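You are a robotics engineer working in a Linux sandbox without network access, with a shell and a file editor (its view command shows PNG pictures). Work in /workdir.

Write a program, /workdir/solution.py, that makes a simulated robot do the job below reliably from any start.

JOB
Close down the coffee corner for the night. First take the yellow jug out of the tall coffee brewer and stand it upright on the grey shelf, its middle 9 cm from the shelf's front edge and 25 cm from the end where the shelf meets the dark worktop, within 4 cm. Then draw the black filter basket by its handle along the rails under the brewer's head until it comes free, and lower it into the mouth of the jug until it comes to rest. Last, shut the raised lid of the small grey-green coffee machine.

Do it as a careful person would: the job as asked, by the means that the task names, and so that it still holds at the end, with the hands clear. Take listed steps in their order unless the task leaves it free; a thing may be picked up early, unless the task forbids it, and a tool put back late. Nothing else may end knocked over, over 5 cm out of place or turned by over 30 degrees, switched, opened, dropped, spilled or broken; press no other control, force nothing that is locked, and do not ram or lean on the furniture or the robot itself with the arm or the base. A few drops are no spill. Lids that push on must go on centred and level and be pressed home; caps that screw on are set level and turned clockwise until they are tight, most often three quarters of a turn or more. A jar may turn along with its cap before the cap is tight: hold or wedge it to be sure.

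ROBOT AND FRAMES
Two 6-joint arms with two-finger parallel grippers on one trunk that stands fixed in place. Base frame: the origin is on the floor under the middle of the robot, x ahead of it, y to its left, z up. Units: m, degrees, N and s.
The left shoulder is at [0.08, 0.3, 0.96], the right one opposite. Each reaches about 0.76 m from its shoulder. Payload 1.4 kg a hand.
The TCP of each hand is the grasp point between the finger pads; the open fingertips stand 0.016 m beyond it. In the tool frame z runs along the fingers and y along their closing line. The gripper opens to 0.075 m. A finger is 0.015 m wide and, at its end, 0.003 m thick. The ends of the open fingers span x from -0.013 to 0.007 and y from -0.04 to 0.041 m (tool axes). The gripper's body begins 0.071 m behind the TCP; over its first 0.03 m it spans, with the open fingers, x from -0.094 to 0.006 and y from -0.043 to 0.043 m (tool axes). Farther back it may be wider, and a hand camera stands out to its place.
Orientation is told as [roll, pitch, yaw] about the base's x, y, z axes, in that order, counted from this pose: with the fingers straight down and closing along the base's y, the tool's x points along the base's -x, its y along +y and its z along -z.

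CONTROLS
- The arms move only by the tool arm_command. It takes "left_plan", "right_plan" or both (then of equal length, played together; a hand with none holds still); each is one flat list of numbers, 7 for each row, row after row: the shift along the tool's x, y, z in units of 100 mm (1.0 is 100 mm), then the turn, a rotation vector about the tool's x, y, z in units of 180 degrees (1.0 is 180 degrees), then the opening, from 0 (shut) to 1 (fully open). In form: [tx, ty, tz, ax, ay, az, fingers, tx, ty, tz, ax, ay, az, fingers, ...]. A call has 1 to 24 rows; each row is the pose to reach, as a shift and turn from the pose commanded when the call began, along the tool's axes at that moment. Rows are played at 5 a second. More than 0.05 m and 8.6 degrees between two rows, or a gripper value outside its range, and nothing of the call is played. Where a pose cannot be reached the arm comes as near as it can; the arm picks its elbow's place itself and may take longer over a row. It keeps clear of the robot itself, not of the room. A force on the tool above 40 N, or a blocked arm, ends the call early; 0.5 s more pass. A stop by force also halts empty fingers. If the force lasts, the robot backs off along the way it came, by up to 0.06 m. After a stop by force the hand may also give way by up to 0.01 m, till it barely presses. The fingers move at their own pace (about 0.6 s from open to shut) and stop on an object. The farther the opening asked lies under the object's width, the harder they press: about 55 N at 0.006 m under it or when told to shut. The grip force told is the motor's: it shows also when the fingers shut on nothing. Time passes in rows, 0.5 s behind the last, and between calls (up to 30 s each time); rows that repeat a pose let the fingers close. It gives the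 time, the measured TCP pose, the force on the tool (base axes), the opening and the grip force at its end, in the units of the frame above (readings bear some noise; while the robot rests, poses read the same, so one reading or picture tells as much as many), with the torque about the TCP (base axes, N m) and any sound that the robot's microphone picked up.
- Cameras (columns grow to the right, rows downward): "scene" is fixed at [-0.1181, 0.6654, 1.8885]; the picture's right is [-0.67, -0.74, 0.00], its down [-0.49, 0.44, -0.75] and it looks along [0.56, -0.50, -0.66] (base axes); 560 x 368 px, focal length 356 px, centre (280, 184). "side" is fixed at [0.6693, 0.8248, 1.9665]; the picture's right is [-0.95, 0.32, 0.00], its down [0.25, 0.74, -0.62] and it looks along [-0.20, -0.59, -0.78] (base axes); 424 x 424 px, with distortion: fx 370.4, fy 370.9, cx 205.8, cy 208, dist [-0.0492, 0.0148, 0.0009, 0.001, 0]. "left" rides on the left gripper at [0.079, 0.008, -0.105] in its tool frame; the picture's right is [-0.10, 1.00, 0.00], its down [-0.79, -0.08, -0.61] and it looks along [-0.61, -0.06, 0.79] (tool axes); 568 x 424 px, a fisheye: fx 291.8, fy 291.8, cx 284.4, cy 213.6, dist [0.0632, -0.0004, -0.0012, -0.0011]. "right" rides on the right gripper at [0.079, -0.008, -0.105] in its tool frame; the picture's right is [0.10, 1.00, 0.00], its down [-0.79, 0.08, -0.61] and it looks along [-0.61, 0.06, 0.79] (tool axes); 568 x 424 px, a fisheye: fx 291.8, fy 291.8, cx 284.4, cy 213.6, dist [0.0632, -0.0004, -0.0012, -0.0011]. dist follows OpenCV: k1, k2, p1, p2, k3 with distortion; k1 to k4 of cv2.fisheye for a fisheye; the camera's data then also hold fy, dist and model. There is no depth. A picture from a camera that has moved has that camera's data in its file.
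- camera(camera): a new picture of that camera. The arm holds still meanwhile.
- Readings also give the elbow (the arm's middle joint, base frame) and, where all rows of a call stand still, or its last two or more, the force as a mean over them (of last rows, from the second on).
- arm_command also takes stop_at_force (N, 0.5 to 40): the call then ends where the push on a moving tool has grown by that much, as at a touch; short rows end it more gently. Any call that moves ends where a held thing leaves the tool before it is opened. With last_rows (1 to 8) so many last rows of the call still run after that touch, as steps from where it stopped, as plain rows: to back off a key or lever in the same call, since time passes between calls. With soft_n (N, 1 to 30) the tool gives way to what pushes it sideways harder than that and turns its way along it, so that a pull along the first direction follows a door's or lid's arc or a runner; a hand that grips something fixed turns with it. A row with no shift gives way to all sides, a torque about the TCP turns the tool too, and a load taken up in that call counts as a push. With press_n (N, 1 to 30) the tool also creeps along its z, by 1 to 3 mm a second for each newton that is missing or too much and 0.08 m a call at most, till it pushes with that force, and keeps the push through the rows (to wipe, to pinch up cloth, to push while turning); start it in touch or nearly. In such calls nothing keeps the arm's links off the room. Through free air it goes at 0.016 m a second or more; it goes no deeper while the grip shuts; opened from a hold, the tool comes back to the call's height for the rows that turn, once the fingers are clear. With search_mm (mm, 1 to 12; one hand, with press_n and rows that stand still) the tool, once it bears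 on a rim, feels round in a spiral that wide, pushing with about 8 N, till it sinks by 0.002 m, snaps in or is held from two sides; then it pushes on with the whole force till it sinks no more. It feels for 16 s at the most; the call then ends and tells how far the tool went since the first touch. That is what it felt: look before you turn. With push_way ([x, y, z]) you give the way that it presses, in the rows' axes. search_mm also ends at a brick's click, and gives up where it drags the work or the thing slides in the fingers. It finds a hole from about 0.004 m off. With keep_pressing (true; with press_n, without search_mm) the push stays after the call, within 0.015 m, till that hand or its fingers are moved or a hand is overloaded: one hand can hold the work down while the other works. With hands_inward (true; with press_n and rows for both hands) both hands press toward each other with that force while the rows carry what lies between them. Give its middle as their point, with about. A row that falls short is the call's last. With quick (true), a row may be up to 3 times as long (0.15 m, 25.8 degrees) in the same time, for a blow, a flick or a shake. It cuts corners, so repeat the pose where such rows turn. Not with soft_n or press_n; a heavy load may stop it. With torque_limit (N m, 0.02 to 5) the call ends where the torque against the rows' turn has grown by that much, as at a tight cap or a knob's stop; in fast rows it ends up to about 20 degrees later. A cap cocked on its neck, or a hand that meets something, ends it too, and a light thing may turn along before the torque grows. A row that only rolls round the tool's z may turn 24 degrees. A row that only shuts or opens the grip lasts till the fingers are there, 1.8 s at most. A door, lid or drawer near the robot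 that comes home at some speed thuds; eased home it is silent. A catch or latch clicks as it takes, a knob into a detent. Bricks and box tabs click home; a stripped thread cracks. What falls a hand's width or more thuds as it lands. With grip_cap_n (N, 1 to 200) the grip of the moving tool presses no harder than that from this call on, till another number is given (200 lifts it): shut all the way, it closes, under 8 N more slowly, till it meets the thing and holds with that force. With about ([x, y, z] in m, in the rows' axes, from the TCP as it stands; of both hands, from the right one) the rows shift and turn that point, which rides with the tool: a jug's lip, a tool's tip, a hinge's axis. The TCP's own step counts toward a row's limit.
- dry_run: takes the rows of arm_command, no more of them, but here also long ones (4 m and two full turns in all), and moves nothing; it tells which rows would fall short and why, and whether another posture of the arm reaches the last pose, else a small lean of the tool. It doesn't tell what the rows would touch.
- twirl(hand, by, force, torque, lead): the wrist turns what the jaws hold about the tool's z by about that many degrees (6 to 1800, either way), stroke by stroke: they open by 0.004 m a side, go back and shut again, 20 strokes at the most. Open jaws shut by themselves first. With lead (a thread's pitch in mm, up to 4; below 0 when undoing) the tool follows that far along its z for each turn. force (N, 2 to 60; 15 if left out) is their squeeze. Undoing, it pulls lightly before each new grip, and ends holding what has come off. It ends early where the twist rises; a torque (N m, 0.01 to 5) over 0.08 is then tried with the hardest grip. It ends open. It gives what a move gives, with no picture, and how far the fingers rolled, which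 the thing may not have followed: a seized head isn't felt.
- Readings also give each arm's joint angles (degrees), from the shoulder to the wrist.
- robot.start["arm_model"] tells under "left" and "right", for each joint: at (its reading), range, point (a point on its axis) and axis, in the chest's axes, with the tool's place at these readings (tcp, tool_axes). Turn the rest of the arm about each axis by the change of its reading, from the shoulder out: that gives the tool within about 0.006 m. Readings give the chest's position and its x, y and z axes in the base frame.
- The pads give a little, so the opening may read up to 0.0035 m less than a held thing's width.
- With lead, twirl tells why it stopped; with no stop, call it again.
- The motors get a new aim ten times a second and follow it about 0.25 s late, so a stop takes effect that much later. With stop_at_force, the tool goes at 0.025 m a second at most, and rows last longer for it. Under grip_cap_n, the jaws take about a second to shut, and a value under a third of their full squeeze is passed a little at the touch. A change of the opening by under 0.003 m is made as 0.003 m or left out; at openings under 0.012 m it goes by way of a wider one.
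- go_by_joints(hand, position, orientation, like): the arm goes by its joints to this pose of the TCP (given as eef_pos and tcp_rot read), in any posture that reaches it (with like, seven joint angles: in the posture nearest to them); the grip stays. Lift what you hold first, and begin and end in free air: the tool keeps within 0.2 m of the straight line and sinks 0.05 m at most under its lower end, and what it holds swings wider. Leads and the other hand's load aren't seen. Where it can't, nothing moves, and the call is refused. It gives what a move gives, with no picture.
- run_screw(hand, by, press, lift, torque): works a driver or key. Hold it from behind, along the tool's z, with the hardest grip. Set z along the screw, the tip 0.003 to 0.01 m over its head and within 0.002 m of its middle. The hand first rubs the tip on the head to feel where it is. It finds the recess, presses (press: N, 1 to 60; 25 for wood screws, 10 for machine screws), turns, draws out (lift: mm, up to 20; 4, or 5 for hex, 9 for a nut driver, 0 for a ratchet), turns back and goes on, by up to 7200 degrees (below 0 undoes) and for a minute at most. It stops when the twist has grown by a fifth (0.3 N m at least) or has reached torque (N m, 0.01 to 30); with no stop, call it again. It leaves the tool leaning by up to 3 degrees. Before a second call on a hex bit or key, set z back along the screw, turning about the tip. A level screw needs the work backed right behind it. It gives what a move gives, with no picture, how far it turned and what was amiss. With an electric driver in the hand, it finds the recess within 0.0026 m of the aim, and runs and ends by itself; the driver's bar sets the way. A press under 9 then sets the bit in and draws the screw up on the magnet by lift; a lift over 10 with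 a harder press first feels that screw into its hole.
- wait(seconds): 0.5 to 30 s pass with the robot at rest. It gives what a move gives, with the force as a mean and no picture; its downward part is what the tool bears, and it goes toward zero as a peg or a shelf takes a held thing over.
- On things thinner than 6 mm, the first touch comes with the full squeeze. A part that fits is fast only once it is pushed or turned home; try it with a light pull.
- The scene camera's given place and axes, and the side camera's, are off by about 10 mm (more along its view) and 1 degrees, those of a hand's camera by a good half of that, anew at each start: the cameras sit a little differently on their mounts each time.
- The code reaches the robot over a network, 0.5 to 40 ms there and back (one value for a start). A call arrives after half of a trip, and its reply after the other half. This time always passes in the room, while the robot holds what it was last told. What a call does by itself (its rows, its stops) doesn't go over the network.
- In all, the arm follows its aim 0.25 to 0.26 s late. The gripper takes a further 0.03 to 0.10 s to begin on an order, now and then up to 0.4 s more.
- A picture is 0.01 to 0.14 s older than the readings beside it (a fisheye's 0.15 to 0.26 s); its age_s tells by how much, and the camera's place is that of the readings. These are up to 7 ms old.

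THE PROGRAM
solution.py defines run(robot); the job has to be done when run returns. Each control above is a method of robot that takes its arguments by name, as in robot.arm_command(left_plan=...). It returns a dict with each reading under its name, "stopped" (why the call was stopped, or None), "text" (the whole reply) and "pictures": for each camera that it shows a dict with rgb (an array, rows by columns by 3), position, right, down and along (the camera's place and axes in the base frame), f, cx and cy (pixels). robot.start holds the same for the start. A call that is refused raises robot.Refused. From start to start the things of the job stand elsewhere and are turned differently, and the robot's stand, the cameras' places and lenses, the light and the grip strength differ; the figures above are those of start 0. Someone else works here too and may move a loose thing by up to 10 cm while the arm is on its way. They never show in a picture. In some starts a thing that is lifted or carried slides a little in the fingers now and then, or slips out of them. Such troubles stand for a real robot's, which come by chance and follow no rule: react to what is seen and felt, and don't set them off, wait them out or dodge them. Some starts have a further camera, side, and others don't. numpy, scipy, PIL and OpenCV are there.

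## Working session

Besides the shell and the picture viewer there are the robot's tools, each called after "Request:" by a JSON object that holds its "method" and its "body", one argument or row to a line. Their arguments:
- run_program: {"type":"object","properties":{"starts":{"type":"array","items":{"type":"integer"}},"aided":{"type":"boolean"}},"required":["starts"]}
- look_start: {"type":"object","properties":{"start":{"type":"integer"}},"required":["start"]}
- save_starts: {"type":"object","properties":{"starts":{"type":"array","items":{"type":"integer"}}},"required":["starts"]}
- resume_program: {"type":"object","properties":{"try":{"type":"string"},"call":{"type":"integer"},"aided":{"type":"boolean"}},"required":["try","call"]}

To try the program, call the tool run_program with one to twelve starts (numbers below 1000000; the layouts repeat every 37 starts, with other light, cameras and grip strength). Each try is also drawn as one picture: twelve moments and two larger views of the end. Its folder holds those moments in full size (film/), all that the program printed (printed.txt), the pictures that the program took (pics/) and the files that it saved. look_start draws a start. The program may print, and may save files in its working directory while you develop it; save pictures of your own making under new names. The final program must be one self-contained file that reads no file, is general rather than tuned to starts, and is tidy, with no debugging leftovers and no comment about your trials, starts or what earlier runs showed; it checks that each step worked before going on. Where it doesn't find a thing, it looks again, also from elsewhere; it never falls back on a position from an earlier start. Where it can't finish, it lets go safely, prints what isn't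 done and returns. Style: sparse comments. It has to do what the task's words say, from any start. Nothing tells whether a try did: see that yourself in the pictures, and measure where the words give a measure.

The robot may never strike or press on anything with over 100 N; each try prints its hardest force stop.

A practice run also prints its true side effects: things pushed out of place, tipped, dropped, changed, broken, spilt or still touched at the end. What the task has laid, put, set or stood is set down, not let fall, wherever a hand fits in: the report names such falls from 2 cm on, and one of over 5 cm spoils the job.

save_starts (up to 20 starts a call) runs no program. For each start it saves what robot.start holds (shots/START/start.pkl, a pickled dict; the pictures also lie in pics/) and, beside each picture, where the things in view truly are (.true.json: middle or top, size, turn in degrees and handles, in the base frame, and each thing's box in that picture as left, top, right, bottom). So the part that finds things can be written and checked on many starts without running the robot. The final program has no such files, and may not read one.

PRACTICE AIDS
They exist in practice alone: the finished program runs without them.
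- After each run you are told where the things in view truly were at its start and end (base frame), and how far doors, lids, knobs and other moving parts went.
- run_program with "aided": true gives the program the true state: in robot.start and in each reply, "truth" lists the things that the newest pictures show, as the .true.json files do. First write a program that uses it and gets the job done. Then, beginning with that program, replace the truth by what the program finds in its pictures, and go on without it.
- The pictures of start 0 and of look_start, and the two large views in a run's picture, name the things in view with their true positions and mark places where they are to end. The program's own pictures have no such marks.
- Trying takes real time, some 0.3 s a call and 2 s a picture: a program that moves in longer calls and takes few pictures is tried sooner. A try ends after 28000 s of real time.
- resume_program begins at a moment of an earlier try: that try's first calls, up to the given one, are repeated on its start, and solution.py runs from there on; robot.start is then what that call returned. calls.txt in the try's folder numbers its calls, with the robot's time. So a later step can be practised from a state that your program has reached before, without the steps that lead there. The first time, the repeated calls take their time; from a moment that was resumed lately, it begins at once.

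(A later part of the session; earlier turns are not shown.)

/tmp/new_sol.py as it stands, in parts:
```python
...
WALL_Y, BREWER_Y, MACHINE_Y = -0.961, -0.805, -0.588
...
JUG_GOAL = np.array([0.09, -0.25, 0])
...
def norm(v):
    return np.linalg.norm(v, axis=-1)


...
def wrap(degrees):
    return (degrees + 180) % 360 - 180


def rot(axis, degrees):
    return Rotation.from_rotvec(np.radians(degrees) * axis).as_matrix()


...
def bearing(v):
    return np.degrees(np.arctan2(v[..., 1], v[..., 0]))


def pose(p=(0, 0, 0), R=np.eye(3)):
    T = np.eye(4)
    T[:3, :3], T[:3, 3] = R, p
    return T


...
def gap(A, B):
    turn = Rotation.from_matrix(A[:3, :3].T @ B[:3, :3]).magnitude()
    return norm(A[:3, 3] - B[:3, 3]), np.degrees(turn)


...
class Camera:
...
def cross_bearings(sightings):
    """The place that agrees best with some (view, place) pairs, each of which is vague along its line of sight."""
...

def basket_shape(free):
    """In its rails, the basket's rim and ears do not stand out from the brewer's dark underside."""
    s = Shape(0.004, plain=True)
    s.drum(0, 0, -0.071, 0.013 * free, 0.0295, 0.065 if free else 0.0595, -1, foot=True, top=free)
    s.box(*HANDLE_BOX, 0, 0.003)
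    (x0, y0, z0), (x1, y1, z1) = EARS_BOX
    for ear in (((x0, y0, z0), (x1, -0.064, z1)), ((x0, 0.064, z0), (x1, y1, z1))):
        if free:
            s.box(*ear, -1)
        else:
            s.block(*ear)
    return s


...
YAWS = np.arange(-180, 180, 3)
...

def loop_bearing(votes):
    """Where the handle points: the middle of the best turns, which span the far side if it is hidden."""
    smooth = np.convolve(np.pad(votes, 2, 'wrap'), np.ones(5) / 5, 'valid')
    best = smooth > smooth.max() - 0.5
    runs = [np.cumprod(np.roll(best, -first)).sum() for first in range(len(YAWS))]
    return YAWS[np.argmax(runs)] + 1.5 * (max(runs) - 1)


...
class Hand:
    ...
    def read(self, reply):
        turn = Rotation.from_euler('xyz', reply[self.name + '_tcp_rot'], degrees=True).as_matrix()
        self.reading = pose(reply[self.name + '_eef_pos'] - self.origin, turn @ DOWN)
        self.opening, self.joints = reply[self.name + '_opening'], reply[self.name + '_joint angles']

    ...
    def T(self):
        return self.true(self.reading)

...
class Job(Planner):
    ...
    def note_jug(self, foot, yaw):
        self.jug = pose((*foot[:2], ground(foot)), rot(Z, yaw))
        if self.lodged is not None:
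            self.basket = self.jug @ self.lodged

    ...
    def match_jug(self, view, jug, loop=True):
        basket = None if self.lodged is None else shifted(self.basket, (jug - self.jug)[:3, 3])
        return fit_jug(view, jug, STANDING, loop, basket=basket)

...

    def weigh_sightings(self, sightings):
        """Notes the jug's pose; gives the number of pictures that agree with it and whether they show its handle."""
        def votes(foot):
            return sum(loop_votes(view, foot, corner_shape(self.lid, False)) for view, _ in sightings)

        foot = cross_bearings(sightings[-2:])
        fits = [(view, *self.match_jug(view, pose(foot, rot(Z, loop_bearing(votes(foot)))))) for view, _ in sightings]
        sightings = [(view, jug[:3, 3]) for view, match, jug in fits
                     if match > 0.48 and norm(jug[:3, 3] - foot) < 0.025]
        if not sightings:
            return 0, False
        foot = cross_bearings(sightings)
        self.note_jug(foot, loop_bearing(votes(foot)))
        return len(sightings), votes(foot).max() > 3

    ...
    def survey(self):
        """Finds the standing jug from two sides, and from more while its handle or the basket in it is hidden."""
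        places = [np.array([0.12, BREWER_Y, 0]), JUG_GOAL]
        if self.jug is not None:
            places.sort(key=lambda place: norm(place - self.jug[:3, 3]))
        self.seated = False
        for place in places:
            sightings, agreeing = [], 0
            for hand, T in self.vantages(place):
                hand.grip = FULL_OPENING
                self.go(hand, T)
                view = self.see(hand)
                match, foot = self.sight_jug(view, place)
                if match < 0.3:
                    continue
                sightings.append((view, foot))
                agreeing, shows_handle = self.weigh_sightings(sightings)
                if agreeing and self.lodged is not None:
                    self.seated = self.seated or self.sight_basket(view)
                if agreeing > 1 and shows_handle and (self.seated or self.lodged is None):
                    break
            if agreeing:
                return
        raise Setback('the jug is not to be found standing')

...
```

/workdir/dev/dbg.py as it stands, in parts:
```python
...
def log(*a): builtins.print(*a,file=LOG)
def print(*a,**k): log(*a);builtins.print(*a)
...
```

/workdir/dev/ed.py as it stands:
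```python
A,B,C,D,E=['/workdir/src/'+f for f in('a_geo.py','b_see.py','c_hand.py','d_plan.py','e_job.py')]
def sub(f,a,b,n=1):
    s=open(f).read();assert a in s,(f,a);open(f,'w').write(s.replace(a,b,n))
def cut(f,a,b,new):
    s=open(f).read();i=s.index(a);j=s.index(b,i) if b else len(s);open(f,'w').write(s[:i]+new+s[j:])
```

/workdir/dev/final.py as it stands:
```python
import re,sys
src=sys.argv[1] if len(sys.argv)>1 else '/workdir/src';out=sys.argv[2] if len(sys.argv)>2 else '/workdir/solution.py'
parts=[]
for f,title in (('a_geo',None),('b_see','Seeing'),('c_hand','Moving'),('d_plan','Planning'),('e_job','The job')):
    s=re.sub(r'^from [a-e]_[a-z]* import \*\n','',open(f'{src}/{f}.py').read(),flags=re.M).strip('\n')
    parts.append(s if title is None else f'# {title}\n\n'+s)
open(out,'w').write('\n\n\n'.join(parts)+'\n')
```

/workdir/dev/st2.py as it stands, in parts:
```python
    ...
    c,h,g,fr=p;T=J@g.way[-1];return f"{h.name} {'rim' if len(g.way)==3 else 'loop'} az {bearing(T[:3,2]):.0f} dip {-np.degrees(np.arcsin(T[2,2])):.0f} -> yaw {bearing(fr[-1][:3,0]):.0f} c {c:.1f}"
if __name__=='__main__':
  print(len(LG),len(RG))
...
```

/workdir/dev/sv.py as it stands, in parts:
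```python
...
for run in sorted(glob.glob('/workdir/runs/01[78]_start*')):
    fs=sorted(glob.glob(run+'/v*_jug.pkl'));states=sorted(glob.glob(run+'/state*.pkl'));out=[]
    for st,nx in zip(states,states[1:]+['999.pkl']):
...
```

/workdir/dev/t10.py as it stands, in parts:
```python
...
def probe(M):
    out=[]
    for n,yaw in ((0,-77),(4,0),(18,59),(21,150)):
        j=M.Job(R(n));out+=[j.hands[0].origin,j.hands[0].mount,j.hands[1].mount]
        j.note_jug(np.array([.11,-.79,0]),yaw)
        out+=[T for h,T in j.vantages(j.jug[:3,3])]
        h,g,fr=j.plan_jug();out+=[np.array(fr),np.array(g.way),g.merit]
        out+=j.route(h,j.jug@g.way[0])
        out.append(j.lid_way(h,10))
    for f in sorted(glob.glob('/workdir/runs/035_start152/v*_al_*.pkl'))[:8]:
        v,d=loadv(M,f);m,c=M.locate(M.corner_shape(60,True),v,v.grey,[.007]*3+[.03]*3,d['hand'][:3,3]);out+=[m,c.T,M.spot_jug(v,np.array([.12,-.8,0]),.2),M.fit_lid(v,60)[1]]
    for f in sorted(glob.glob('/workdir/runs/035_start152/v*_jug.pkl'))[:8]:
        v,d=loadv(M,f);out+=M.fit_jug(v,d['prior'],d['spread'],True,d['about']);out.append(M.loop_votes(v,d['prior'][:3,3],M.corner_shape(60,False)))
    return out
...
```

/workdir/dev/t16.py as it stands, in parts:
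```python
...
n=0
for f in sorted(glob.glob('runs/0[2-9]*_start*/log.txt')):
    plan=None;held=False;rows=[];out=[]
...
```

View /workdir/dev/m.png

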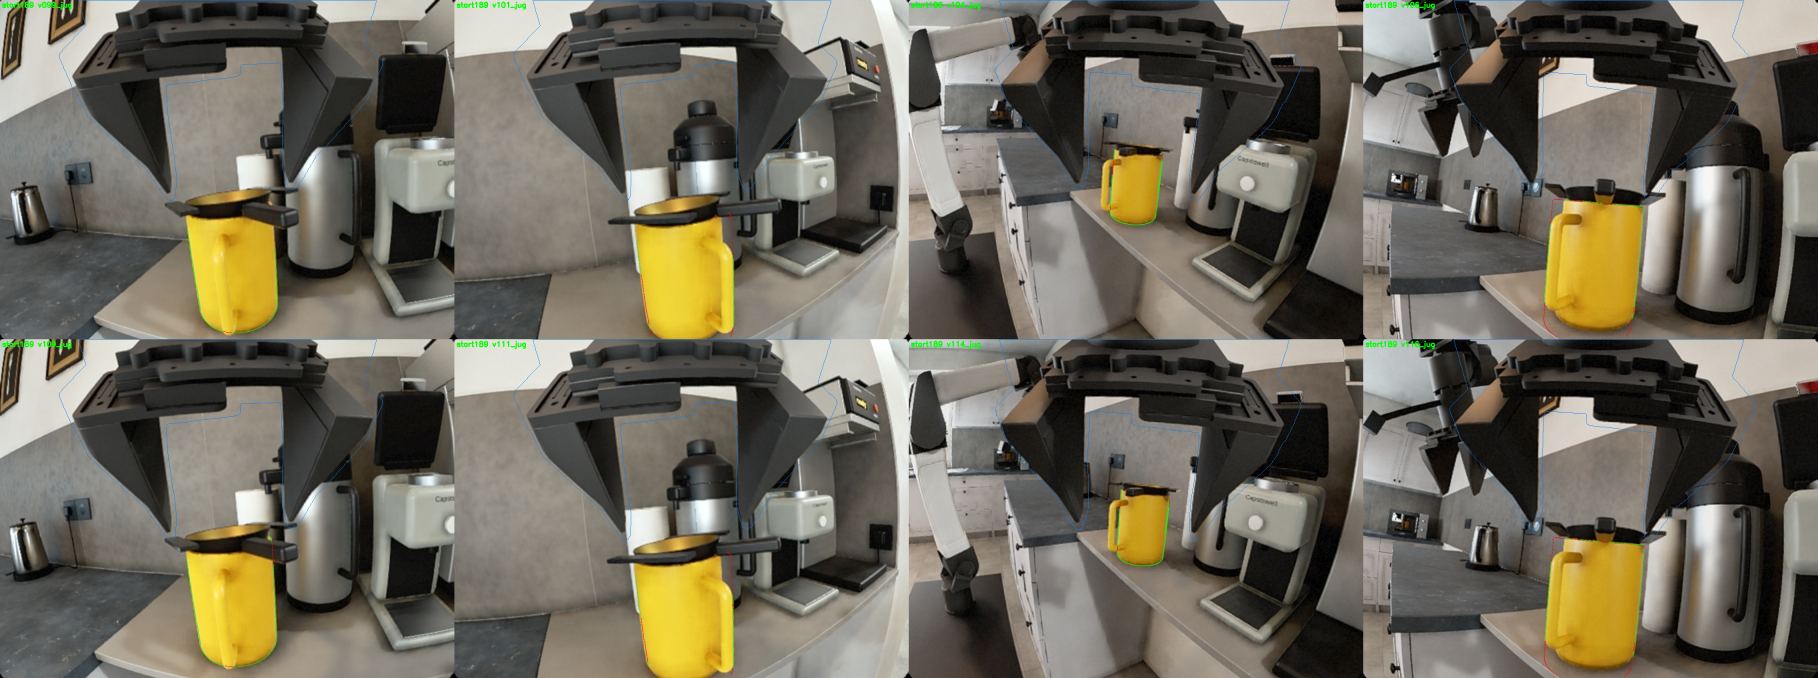

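```bash
cd /workdir; rm -rf dev/src_042; cp -r src dev/src_042; cd dev; cat > /tmp/e1.py <<'EOF'
import sys;sys.path.insert(0,'/workdir/dev')
from ed import *
cut(B,'def loop_bearing(votes):',None,'''def loop_bearing(votes, expected):
    """Where the handle points: the middle of the best turns. A hidden one is as expected, or else on the far side."""
    if expected is not None and votes.max() <= 3 and votes[np.argmin(abs(wrap(YAWS - expected)))] > -4:
        return expected
    smooth = np.convolve(np.pad(votes, 2, 'wrap'), np.ones(5) / 5, 'valid')
    best = smooth > smooth.max() - 0.5
    runs = [np.cumprod(np.roll(best, -first)).sum() for first in range(len(YAWS))]
    return YAWS[np.argmax(runs)] + 1.5 * (max(runs) - 1)
''')
sub(E,'def weigh_sightings(self, sightings):','def weigh_sightings(self, sightings, yaw):')
sub(E,'''        fits = [(view, *self.match_jug(view, pose(foot, rot(Z, loop_bearing(votes(foot)))))) for view, _ in sightings]
''','''        guess = pose(foot, rot(Z, loop_bearing(votes(foot), yaw)))
        fits = [(view, *self.match_jug(view, guess)) for view, _ in sightings]
''')
sub(E,'self.note_jug(foot, loop_bearing(votes(foot)))','self.note_jug(foot, loop_bearing(votes(foot), yaw))')
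sub(E,'''        places = [np.array([0.12, BREWER_Y, 0]), JUG_GOAL]
        if self.jug is not None:
            places.sort(key=lambda place: norm(place - self.jug[:3, 3]))
''','''        places, yaw = [np.array([0.12, BREWER_Y, 0]), JUG_GOAL], None
        if self.jug is not None:
            places.sort(key=lambda place: norm(place - self.jug[:3, 3]))
            yaw = bearing(self.jug[:3, 0])
''')
sub(E,'self.weigh_sightings(sightings)','self.weigh_sightings(sightings, yaw)')
EOF
python /tmp/e1.py; python final.py /workdir/dev/src_042 /tmp/old_sol.py; python final.py /workdir/src /tmp/new_sol.py
cat > t11.py <<'EOF'
import sys,pickle,glob,re,os,numpy as np
os.environ['OMP_NUM_THREADS']='1'
sys.path.insert(0,'/tmp');import old_sol,new_sol
from multiprocessing import Pool
np.set_printoptions(precision=3,suppress=True)
def loadv(M,f):
    d=pickle.load(open(f,'rb'));T=d['T']
    pic=dict(rgb=d['rgb'],f=d['focal'][0],fy=d['focal'][1],cx=d['centre'][0],cy=d['centre'][1],model='fisheye',dist=d['dist'],position=T[:3,3],right=T[:3,0],down=T[:3,1],along=T[:3,2])
    v=M.Camera(pic,T);v.blind=np.unpackbits(d['blind'])[:v.blind.size].reshape(v.blind.shape);return v
class H: pass
def replay(M,state,views):
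    hs,d,busy=pickle.load(open(state,'rb'));j=M.Job.__new__(M.Job);vars(j).update(d)
    it=iter(views);used=[]
    def vant(place):
        for f in it: used.append(f);yield H(),None
    j.vantages=vant;j.go=lambda *a:None;j.see=lambda h:loadv(M,used[-1])
    was=None if j.jug is None else round(M.bearing(j.jug[:3,0]))
    try: j.survey()
    except M.Setback: return None,None,len(used),False,was
    return j.jug[:2,3],M.bearing(j.jug[:3,0]),len(used),j.seated,was
def jobs(run):
    st=sorted(int(f[-7:-4]) for f in glob.glob(run+'/state*.pkl'));L=open(run+'/log.txt').read().split('\n');out=[];last=0
    for l in L:
        m=re.match(r'(\d+) ',l)
        if m:last=int(m.group(1))
        if l.startswith('SURVEY'):
            s=max(x for x in st if x<last)
            out.append((f'{run}/state{s:03d}.pkl',[f for f in sorted(glob.glob(run+'/v*_al_*.pkl')) if s<int(os.path.basename(f)[1:4])<=last]))
    return out
def do(a):
    o,n=replay(old_sol,*a),replay(new_sol,*a)
    diff=(o[0] is None)!=(n[0] is None) or o[0] is not None and(np.linalg.norm(o[0]-n[0])>.002 or abs(new_sol.wrap(o[1]-n[1]))>3 or o[2:4]!=n[2:4])
    return diff,a[0][14:],len(a[1]),o,n
if __name__=='__main__':
    J=[x for p in sys.argv[1:] for r in sorted(glob.glob('/workdir/runs/'+p)) for x in jobs(r)]
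    with Pool(os.cpu_count()) as P: R=P.map(do,J)
    print(len(R))
    for r in R:
        if r[0]: print(*r[1:])
EOF
nproc; time python t11.py '042_*' '039_*' '035_*'
```

```text
2
118
042_start189/state096.pkl 4 (array([ 0.063, -0.276]), np.float64(42.0), 4, np.True_, -174) (array([ 0.101, -0.253]), np.float64(-174.0), 2, np.True_, -174)
042_start195/state093.pkl 2 (array([ 0.096, -0.245]), np.float64(-138.0), 2, np.True_, -135) (array([ 0.096, -0.248]), np.float64(-138.0), 2, np.True_, -135)
real	5m4.116s
user	9m37.254s
sys	0m21.064s
```

```bash
cd /workdir/dev; cat > t12.py <<'EOF'
from t11 import *
J=jobs('/workdir/runs/042_start212');a=J[-1];print(a)
lb=new_sol.loop_bearing
def spy(v,e):
    r=lb(v,e);print('  votes max %.1f at %d, at expected %.1f -> %d'%(v.max(),new_sol.YAWS[v.argmax()],v[np.argmin(abs(new_sol.wrap(new_sol.YAWS-e)))],r));return r
new_sol.loop_bearing=spy
fj=new_sol.fit_jug
def spy2(view,jug,*a,**k):
    m,J=fj(view,jug,*a,**k);print('   fit %.2f'%m,J[:2,3],round(new_sol.bearing(J[:3,0])),'from',jug[:2,3]);return m,J
new_sol.fit_jug=spy2
print(replay(new_sol,*a))
EOF
python t12.py
```

```text
('/workdir/runs/042_start212/state124.pkl', ['/workdir/runs/042_start212/v128_al_left.pkl', '/workdir/runs/042_start212/v130_al_left.pkl', '/workdir/runs/042_start212/v133_al_right.pkl'])
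   fit 0.81 [ 0.107 -0.249] 0 from [ 0.106 -0.252]
   fit 0.80 [ 0.107 -0.249] -169 from [ 0.111 -0.242]
  votes max 0.0 at -180, at expected 0.0 -> -168
   fit 0.82 [ 0.107 -0.249] -169 from [ 0.107 -0.249]
  votes max 0.0 at -180, at expected 0.0 -> -168
   fit 0.76 [ 0.064 -0.24 ] 0 from [ 0.064 -0.234]
   fit 0.63 [ 0.108 -0.247] -169 from [ 0.107 -0.249]
  votes max 4.5 at 33, at expected -10.0 -> 27
   fit 0.81 [ 0.106 -0.249] 27 from [ 0.089 -0.251]
   fit 0.75 [ 0.066 -0.241] 24 from [ 0.089 -0.251]
  votes max 0.0 at -180, at expected 0.0 -> -168
   fit 0.46 [ 0.101 -0.257] 0 from [ 0.082 -0.27 ]
   fit 0.62 [ 0.109 -0.251] -167 from [ 0.106 -0.249]
  votes max 5.0 at 3, at expected -20.0 -> 6
   fit 0.81 [ 0.106 -0.249] 6 from [ 0.087 -0.249]
   fit 0.71 [ 0.066 -0.24 ] 6 from [ 0.087 -0.249]
   fit 0.66 [ 0.106 -0.252] 14 from [ 0.087 -0.249]
  votes max 5.0 at 33, at expected -19.9 -> 27
(array([ 0.093, -0.252]), np.float64(27.0), 3, np.True_, -168)
```

```bash
cd /workdir/dev; cat > /tmp/e2.py <<'EOF'
import sys;sys.path.insert(0,'/workdir/dev')
from ed import *
cut(E,'        foot = cross_bearings(sightings[-2:])\n','        if not sightings:\n            return 0, False','''        def agreeing(foot):
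            guess = pose(foot, rot(Z, loop_bearing(votes(foot), yaw)))
            fits = [(view, *self.match_jug(view, guess)) for view, _ in sightings]
            return [(view, jug[:3, 3]) for view, match, jug in fits if match > 0.48 and gap(jug, guess)[0] < 0.025]

        feet = [cross_bearings(sightings[-2:])]
        if len(sightings) > 1:
            feet += [sightings[-1][1]] + ([] if self.jug is None else [self.jug[:3, 3]])
        sightings = max(map(agreeing, feet), key=concord)
''')
sub(B,'def basket_shape(free):','''def concord(sightings):
    """The number of sightings, each counted by how near it is to the place that they give together."""
    return sum(np.exp(-(norm(place - cross_bearings(sightings)) / 0.015) ** 2) for _, place in sightings)


def basket_shape(free):''')
EOF
python /tmp/e2.py; python final.py /workdir/src /tmp/new_sol.py; python t12.py | tail -22; time timeout 560 python t11.py '042_*'
```

```text
('/workdir/runs/042_start212/state124.pkl', ['/workdir/runs/042_start212/v128_al_left.pkl', '/workdir/runs/042_start212/v130_al_left.pkl', '/workdir/runs/042_start212/v133_al_right.pkl'])
   fit 0.81 [ 0.107 -0.249] 0 from [ 0.106 -0.252]
   fit 0.80 [ 0.107 -0.249] -169 from [ 0.111 -0.242]
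  votes max 0.0 at -180, at expected 0.0 -> -168
   fit 0.82 [ 0.107 -0.249] -169 from [ 0.107 -0.249]
  votes max 0.0 at -180, at expected 0.0 -> -168
   fit 0.76 [ 0.064 -0.24 ] 0 from [ 0.064 -0.234]
   fit 0.63 [ 0.108 -0.247] -169 from [ 0.107 -0.249]
  votes max 4.5 at 33, at expected -10.0 -> 27
   fit 0.81 [ 0.106 -0.249] 27 from [ 0.089 -0.251]
   fit 0.75 [ 0.066 -0.241] 24 from [ 0.089 -0.251]
  votes max 3.4 at -33, at expected -8.0 -> -33
   fit 0.77 [ 0.105 -0.25 ] -26 from [ 0.064 -0.24 ]
   fit 0.75 [ 0.064 -0.24 ] -33 from [ 0.064 -0.24 ]
  votes max 5.0 at -171, at expected 5.0 -> -171
   fit 0.81 [ 0.107 -0.249] -169 from [ 0.107 -0.249]
   fit 0.63 [ 0.108 -0.247] -169 from [ 0.107 -0.249]
  votes max 6.0 at -165, at expected 5.0 -> -169
(array([ 0.109, -0.248]), np.float64(-169.5), 2, np.True_, -168)
44
042_start189/state096.pkl 4 (array([ 0.063, -0.276]), np.float64(42.0), 4, np.True_, -174) (array([ 0.101, -0.253]), np.float64(-174.0), 2, np.True_, -174)
042_start189/state106.pkl 4 (array([ 0.081, -0.256]), np.float64(9.0), 4, np.True_, 42) (array([ 0.101, -0.253]), np.float64(-174.0), 2, np.True_, 42)
042_start201/state008.pkl 3 (array([ 0.141, -0.808]), np.float64(177.0), 3, False, None) (array([ 0.139, -0.807]), np.float64(175.5), 3, False, None)
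042_start204/state008.pkl 3 (array([ 0.143, -0.765]), np.float64(-178.5), 3, False, None) (array([ 0.146, -0.767]), np.float64(-177.0), 3, False, None)
042_start212/state124.pkl 3 (array([ 0.093, -0.252]), np.float64(27.0), 3, np.True_, -168) (array([ 0.109, -0.248]), np.float64(-169.5), 2, np.True_, -168)
real	2m27.960s
user	4m36.447s
sys	0m10.163s
```

```bash
cd /workdir/dev; time timeout 570 python t11.py '039_*' '035_*' '032_*'
```

```text
112
real	6m13.828s
user	11m48.141s
sys	0m26.800s
```

```bash
cd /workdir; python dev/final.py; awk 'length>120{print FILENAME": "FNR}' solution.py; wc -l solution.py; python -m pyflakes solution.py 2>&1 | head; grep -n "open(\|pickle\|truth\|print(" solution.py; sed -n '/def vantages/,/def refit_jug/p' solution.py; python - <<'EOF'
import ast,re
s=open('/workdir/solution.py').read();t=ast.parse(s)
names=[n.name for n in ast.walk(t) if isinstance(n,(ast.FunctionDef,ast.ClassDef))]+[x.id for n in t.body if isinstance(n,ast.Assign) for y in n.targets for x in ast.walk(y) if isinstance(x,ast.Name)]
print([n for n in names if len(re.findall(r'\b'+n+r'\b',s))<2])
print([ (n,n%37) for n in range(259,296)])
EOF
```

```text
1620 solution.py
python3.13: No module named pyflakes
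1110:            print(f'Trying again, as {trouble}.')
1616:        print(f'Giving up, as {trouble}. Not done: {"; ".join(job.undone())}.')
1620:        print(f'The hands are not drawn back, as {trouble}.')
    def vantages(self, place):
        hands = sorted(self.hands, key=lambda hand: norm(hand.base - place))
        for azimuth, distance in ((20, 0.2), (-20, 0.2), (None, None), (-40, 0.24), (40, 0.24)):
            if azimuth is None:
                choices = [(hands[1], hands[1].near_base(bearing(place - hands[1].base)))]
            else:
                spot = place * [1, 1, 0] - distance * heading(azimuth)
                choices = [(hand, tool(spot + (0.1 + 0.004 * dip) * Z, azimuth, dip))
                           for hand in hands for dip in (42, 35, 28)]
            for hand, T in choices:
                if self.strain(hand, T[None], FULL_OPENING)[0] < 0.4:
                    yield hand, T
                    break

    def match_jug(self, view, jug, loop=True):
        basket = None if self.lodged is None else shifted(self.basket, (jug - self.jug)[:3, 3])
        return fit_jug(view, jug, STANDING, loop, basket=basket)

    def sight_jug(self, view, around):
        """The match, and the place where a picture shows the foot of the standing jug."""
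        fits = [self.match_jug(view, pose(spot_jug(view, around, 0.2)), loop=False)]
        if self.jug is not None:
            fits.append(self.match_jug(view, self.jug))
        match, jug = max(fits, key=lambda fit: fit[0])
        return match, jug[:3, 3]

    def weigh_sightings(self, sightings, yaw):
        """Notes the jug's pose; gives the number of pictures that agree with it and whether they show its handle."""
        def votes(foot):
            return sum(loop_votes(view, foot, corner_shape(self.lid, False)) for view, _ in sightings)

        def agreeing(foot):
            guess = pose(foot, rot(Z, loop_bearing(votes(foot), yaw)))
            fits = [(view, *self.match_jug(view, guess)) for view, _ in sightings]
            return [(view, jug[:3, 3]) for view, match, jug in fits if match > 0.48 and gap(jug, guess)[0] < 0.025]

        feet = [cross_bearings(sightings[-2:])]
        if len(sightings) > 1:
            feet += [sightings[-1][1]] + ([] if self.jug is None else [self.jug[:3, 3]])
        sightings = max(map(agreeing, feet), key=concord)
        if not sightings:
            return 0, False
        foot = cross_bearings(sightings)
        self.note_jug(foot, loop_bearing(votes(foot), yaw))
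        return len(sightings), votes(foot).max() > 3

    def sight_basket(self, view):
        """Whether the picture shows the basket resting in the jug's mouth."""
        match, basket = fit_basket(view, self.basket, [0.004, 0.004, 0.004, 0.05, 0.05, 0.08], jug=self.jug)
        return match > 0.38 and gap(basket, self.basket)[0] < 0.018 and tilt(basket) < 15

    def survey(self):
        """Finds the standing jug from two sides, and from more while its handle or the basket in it is hidden."""
        places, yaw = [np.array([0.12, BREWER_Y, 0]), JUG_GOAL], None
        if self.jug is not None:
            places.sort(key=lambda place: norm(place - self.jug[:3, 3]))
            yaw = bearing(self.jug[:3, 0])
        self.seated = False
        for place in places:
            sightings, agreeing = [], 0
            for hand, T in self.vantages(place):
                hand.grip = FULL_OPENING
                self.go(hand, T)
                view = self.see(hand)
                match, foot = self.sight_jug(view, place)
                if match < 0.3:
                    continue
                sightings.append((view, foot))
                agreeing, shows_handle = self.weigh_sightings(sightings, yaw)
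                if agreeing and self.lodged is not None:
                    self.seated = self.seated or self.sight_basket(view)
                if agreeing > 1 and shows_handle and (self.seated or self.lodged is None):
                    break
            if agreeing:
                return
        raise Setback('the jug is not to be found standing')

    def refit_jug(self, view):
['run']
[(259, 0), (260, 1), (261, 2), (262, 3), (263, 4), (264, 5), (265, 6), (266, 7), (267, 8), (268, 9), (269, 10), (270, 11), (271, 12), (272, 13), (273, 14), (274, 15), (275, 16), (276, 17), (277, 18), (278, 19), (279, 20), (280, 21), (281, 22), (282, 23), (283, 24), (284, 25), (285, 26), (286, 27), (287, 28), (288, 29), (289, 30), (290, 31), (291, 32), (292, 33), (293, 34), (294, 35), (295, 36)]
```

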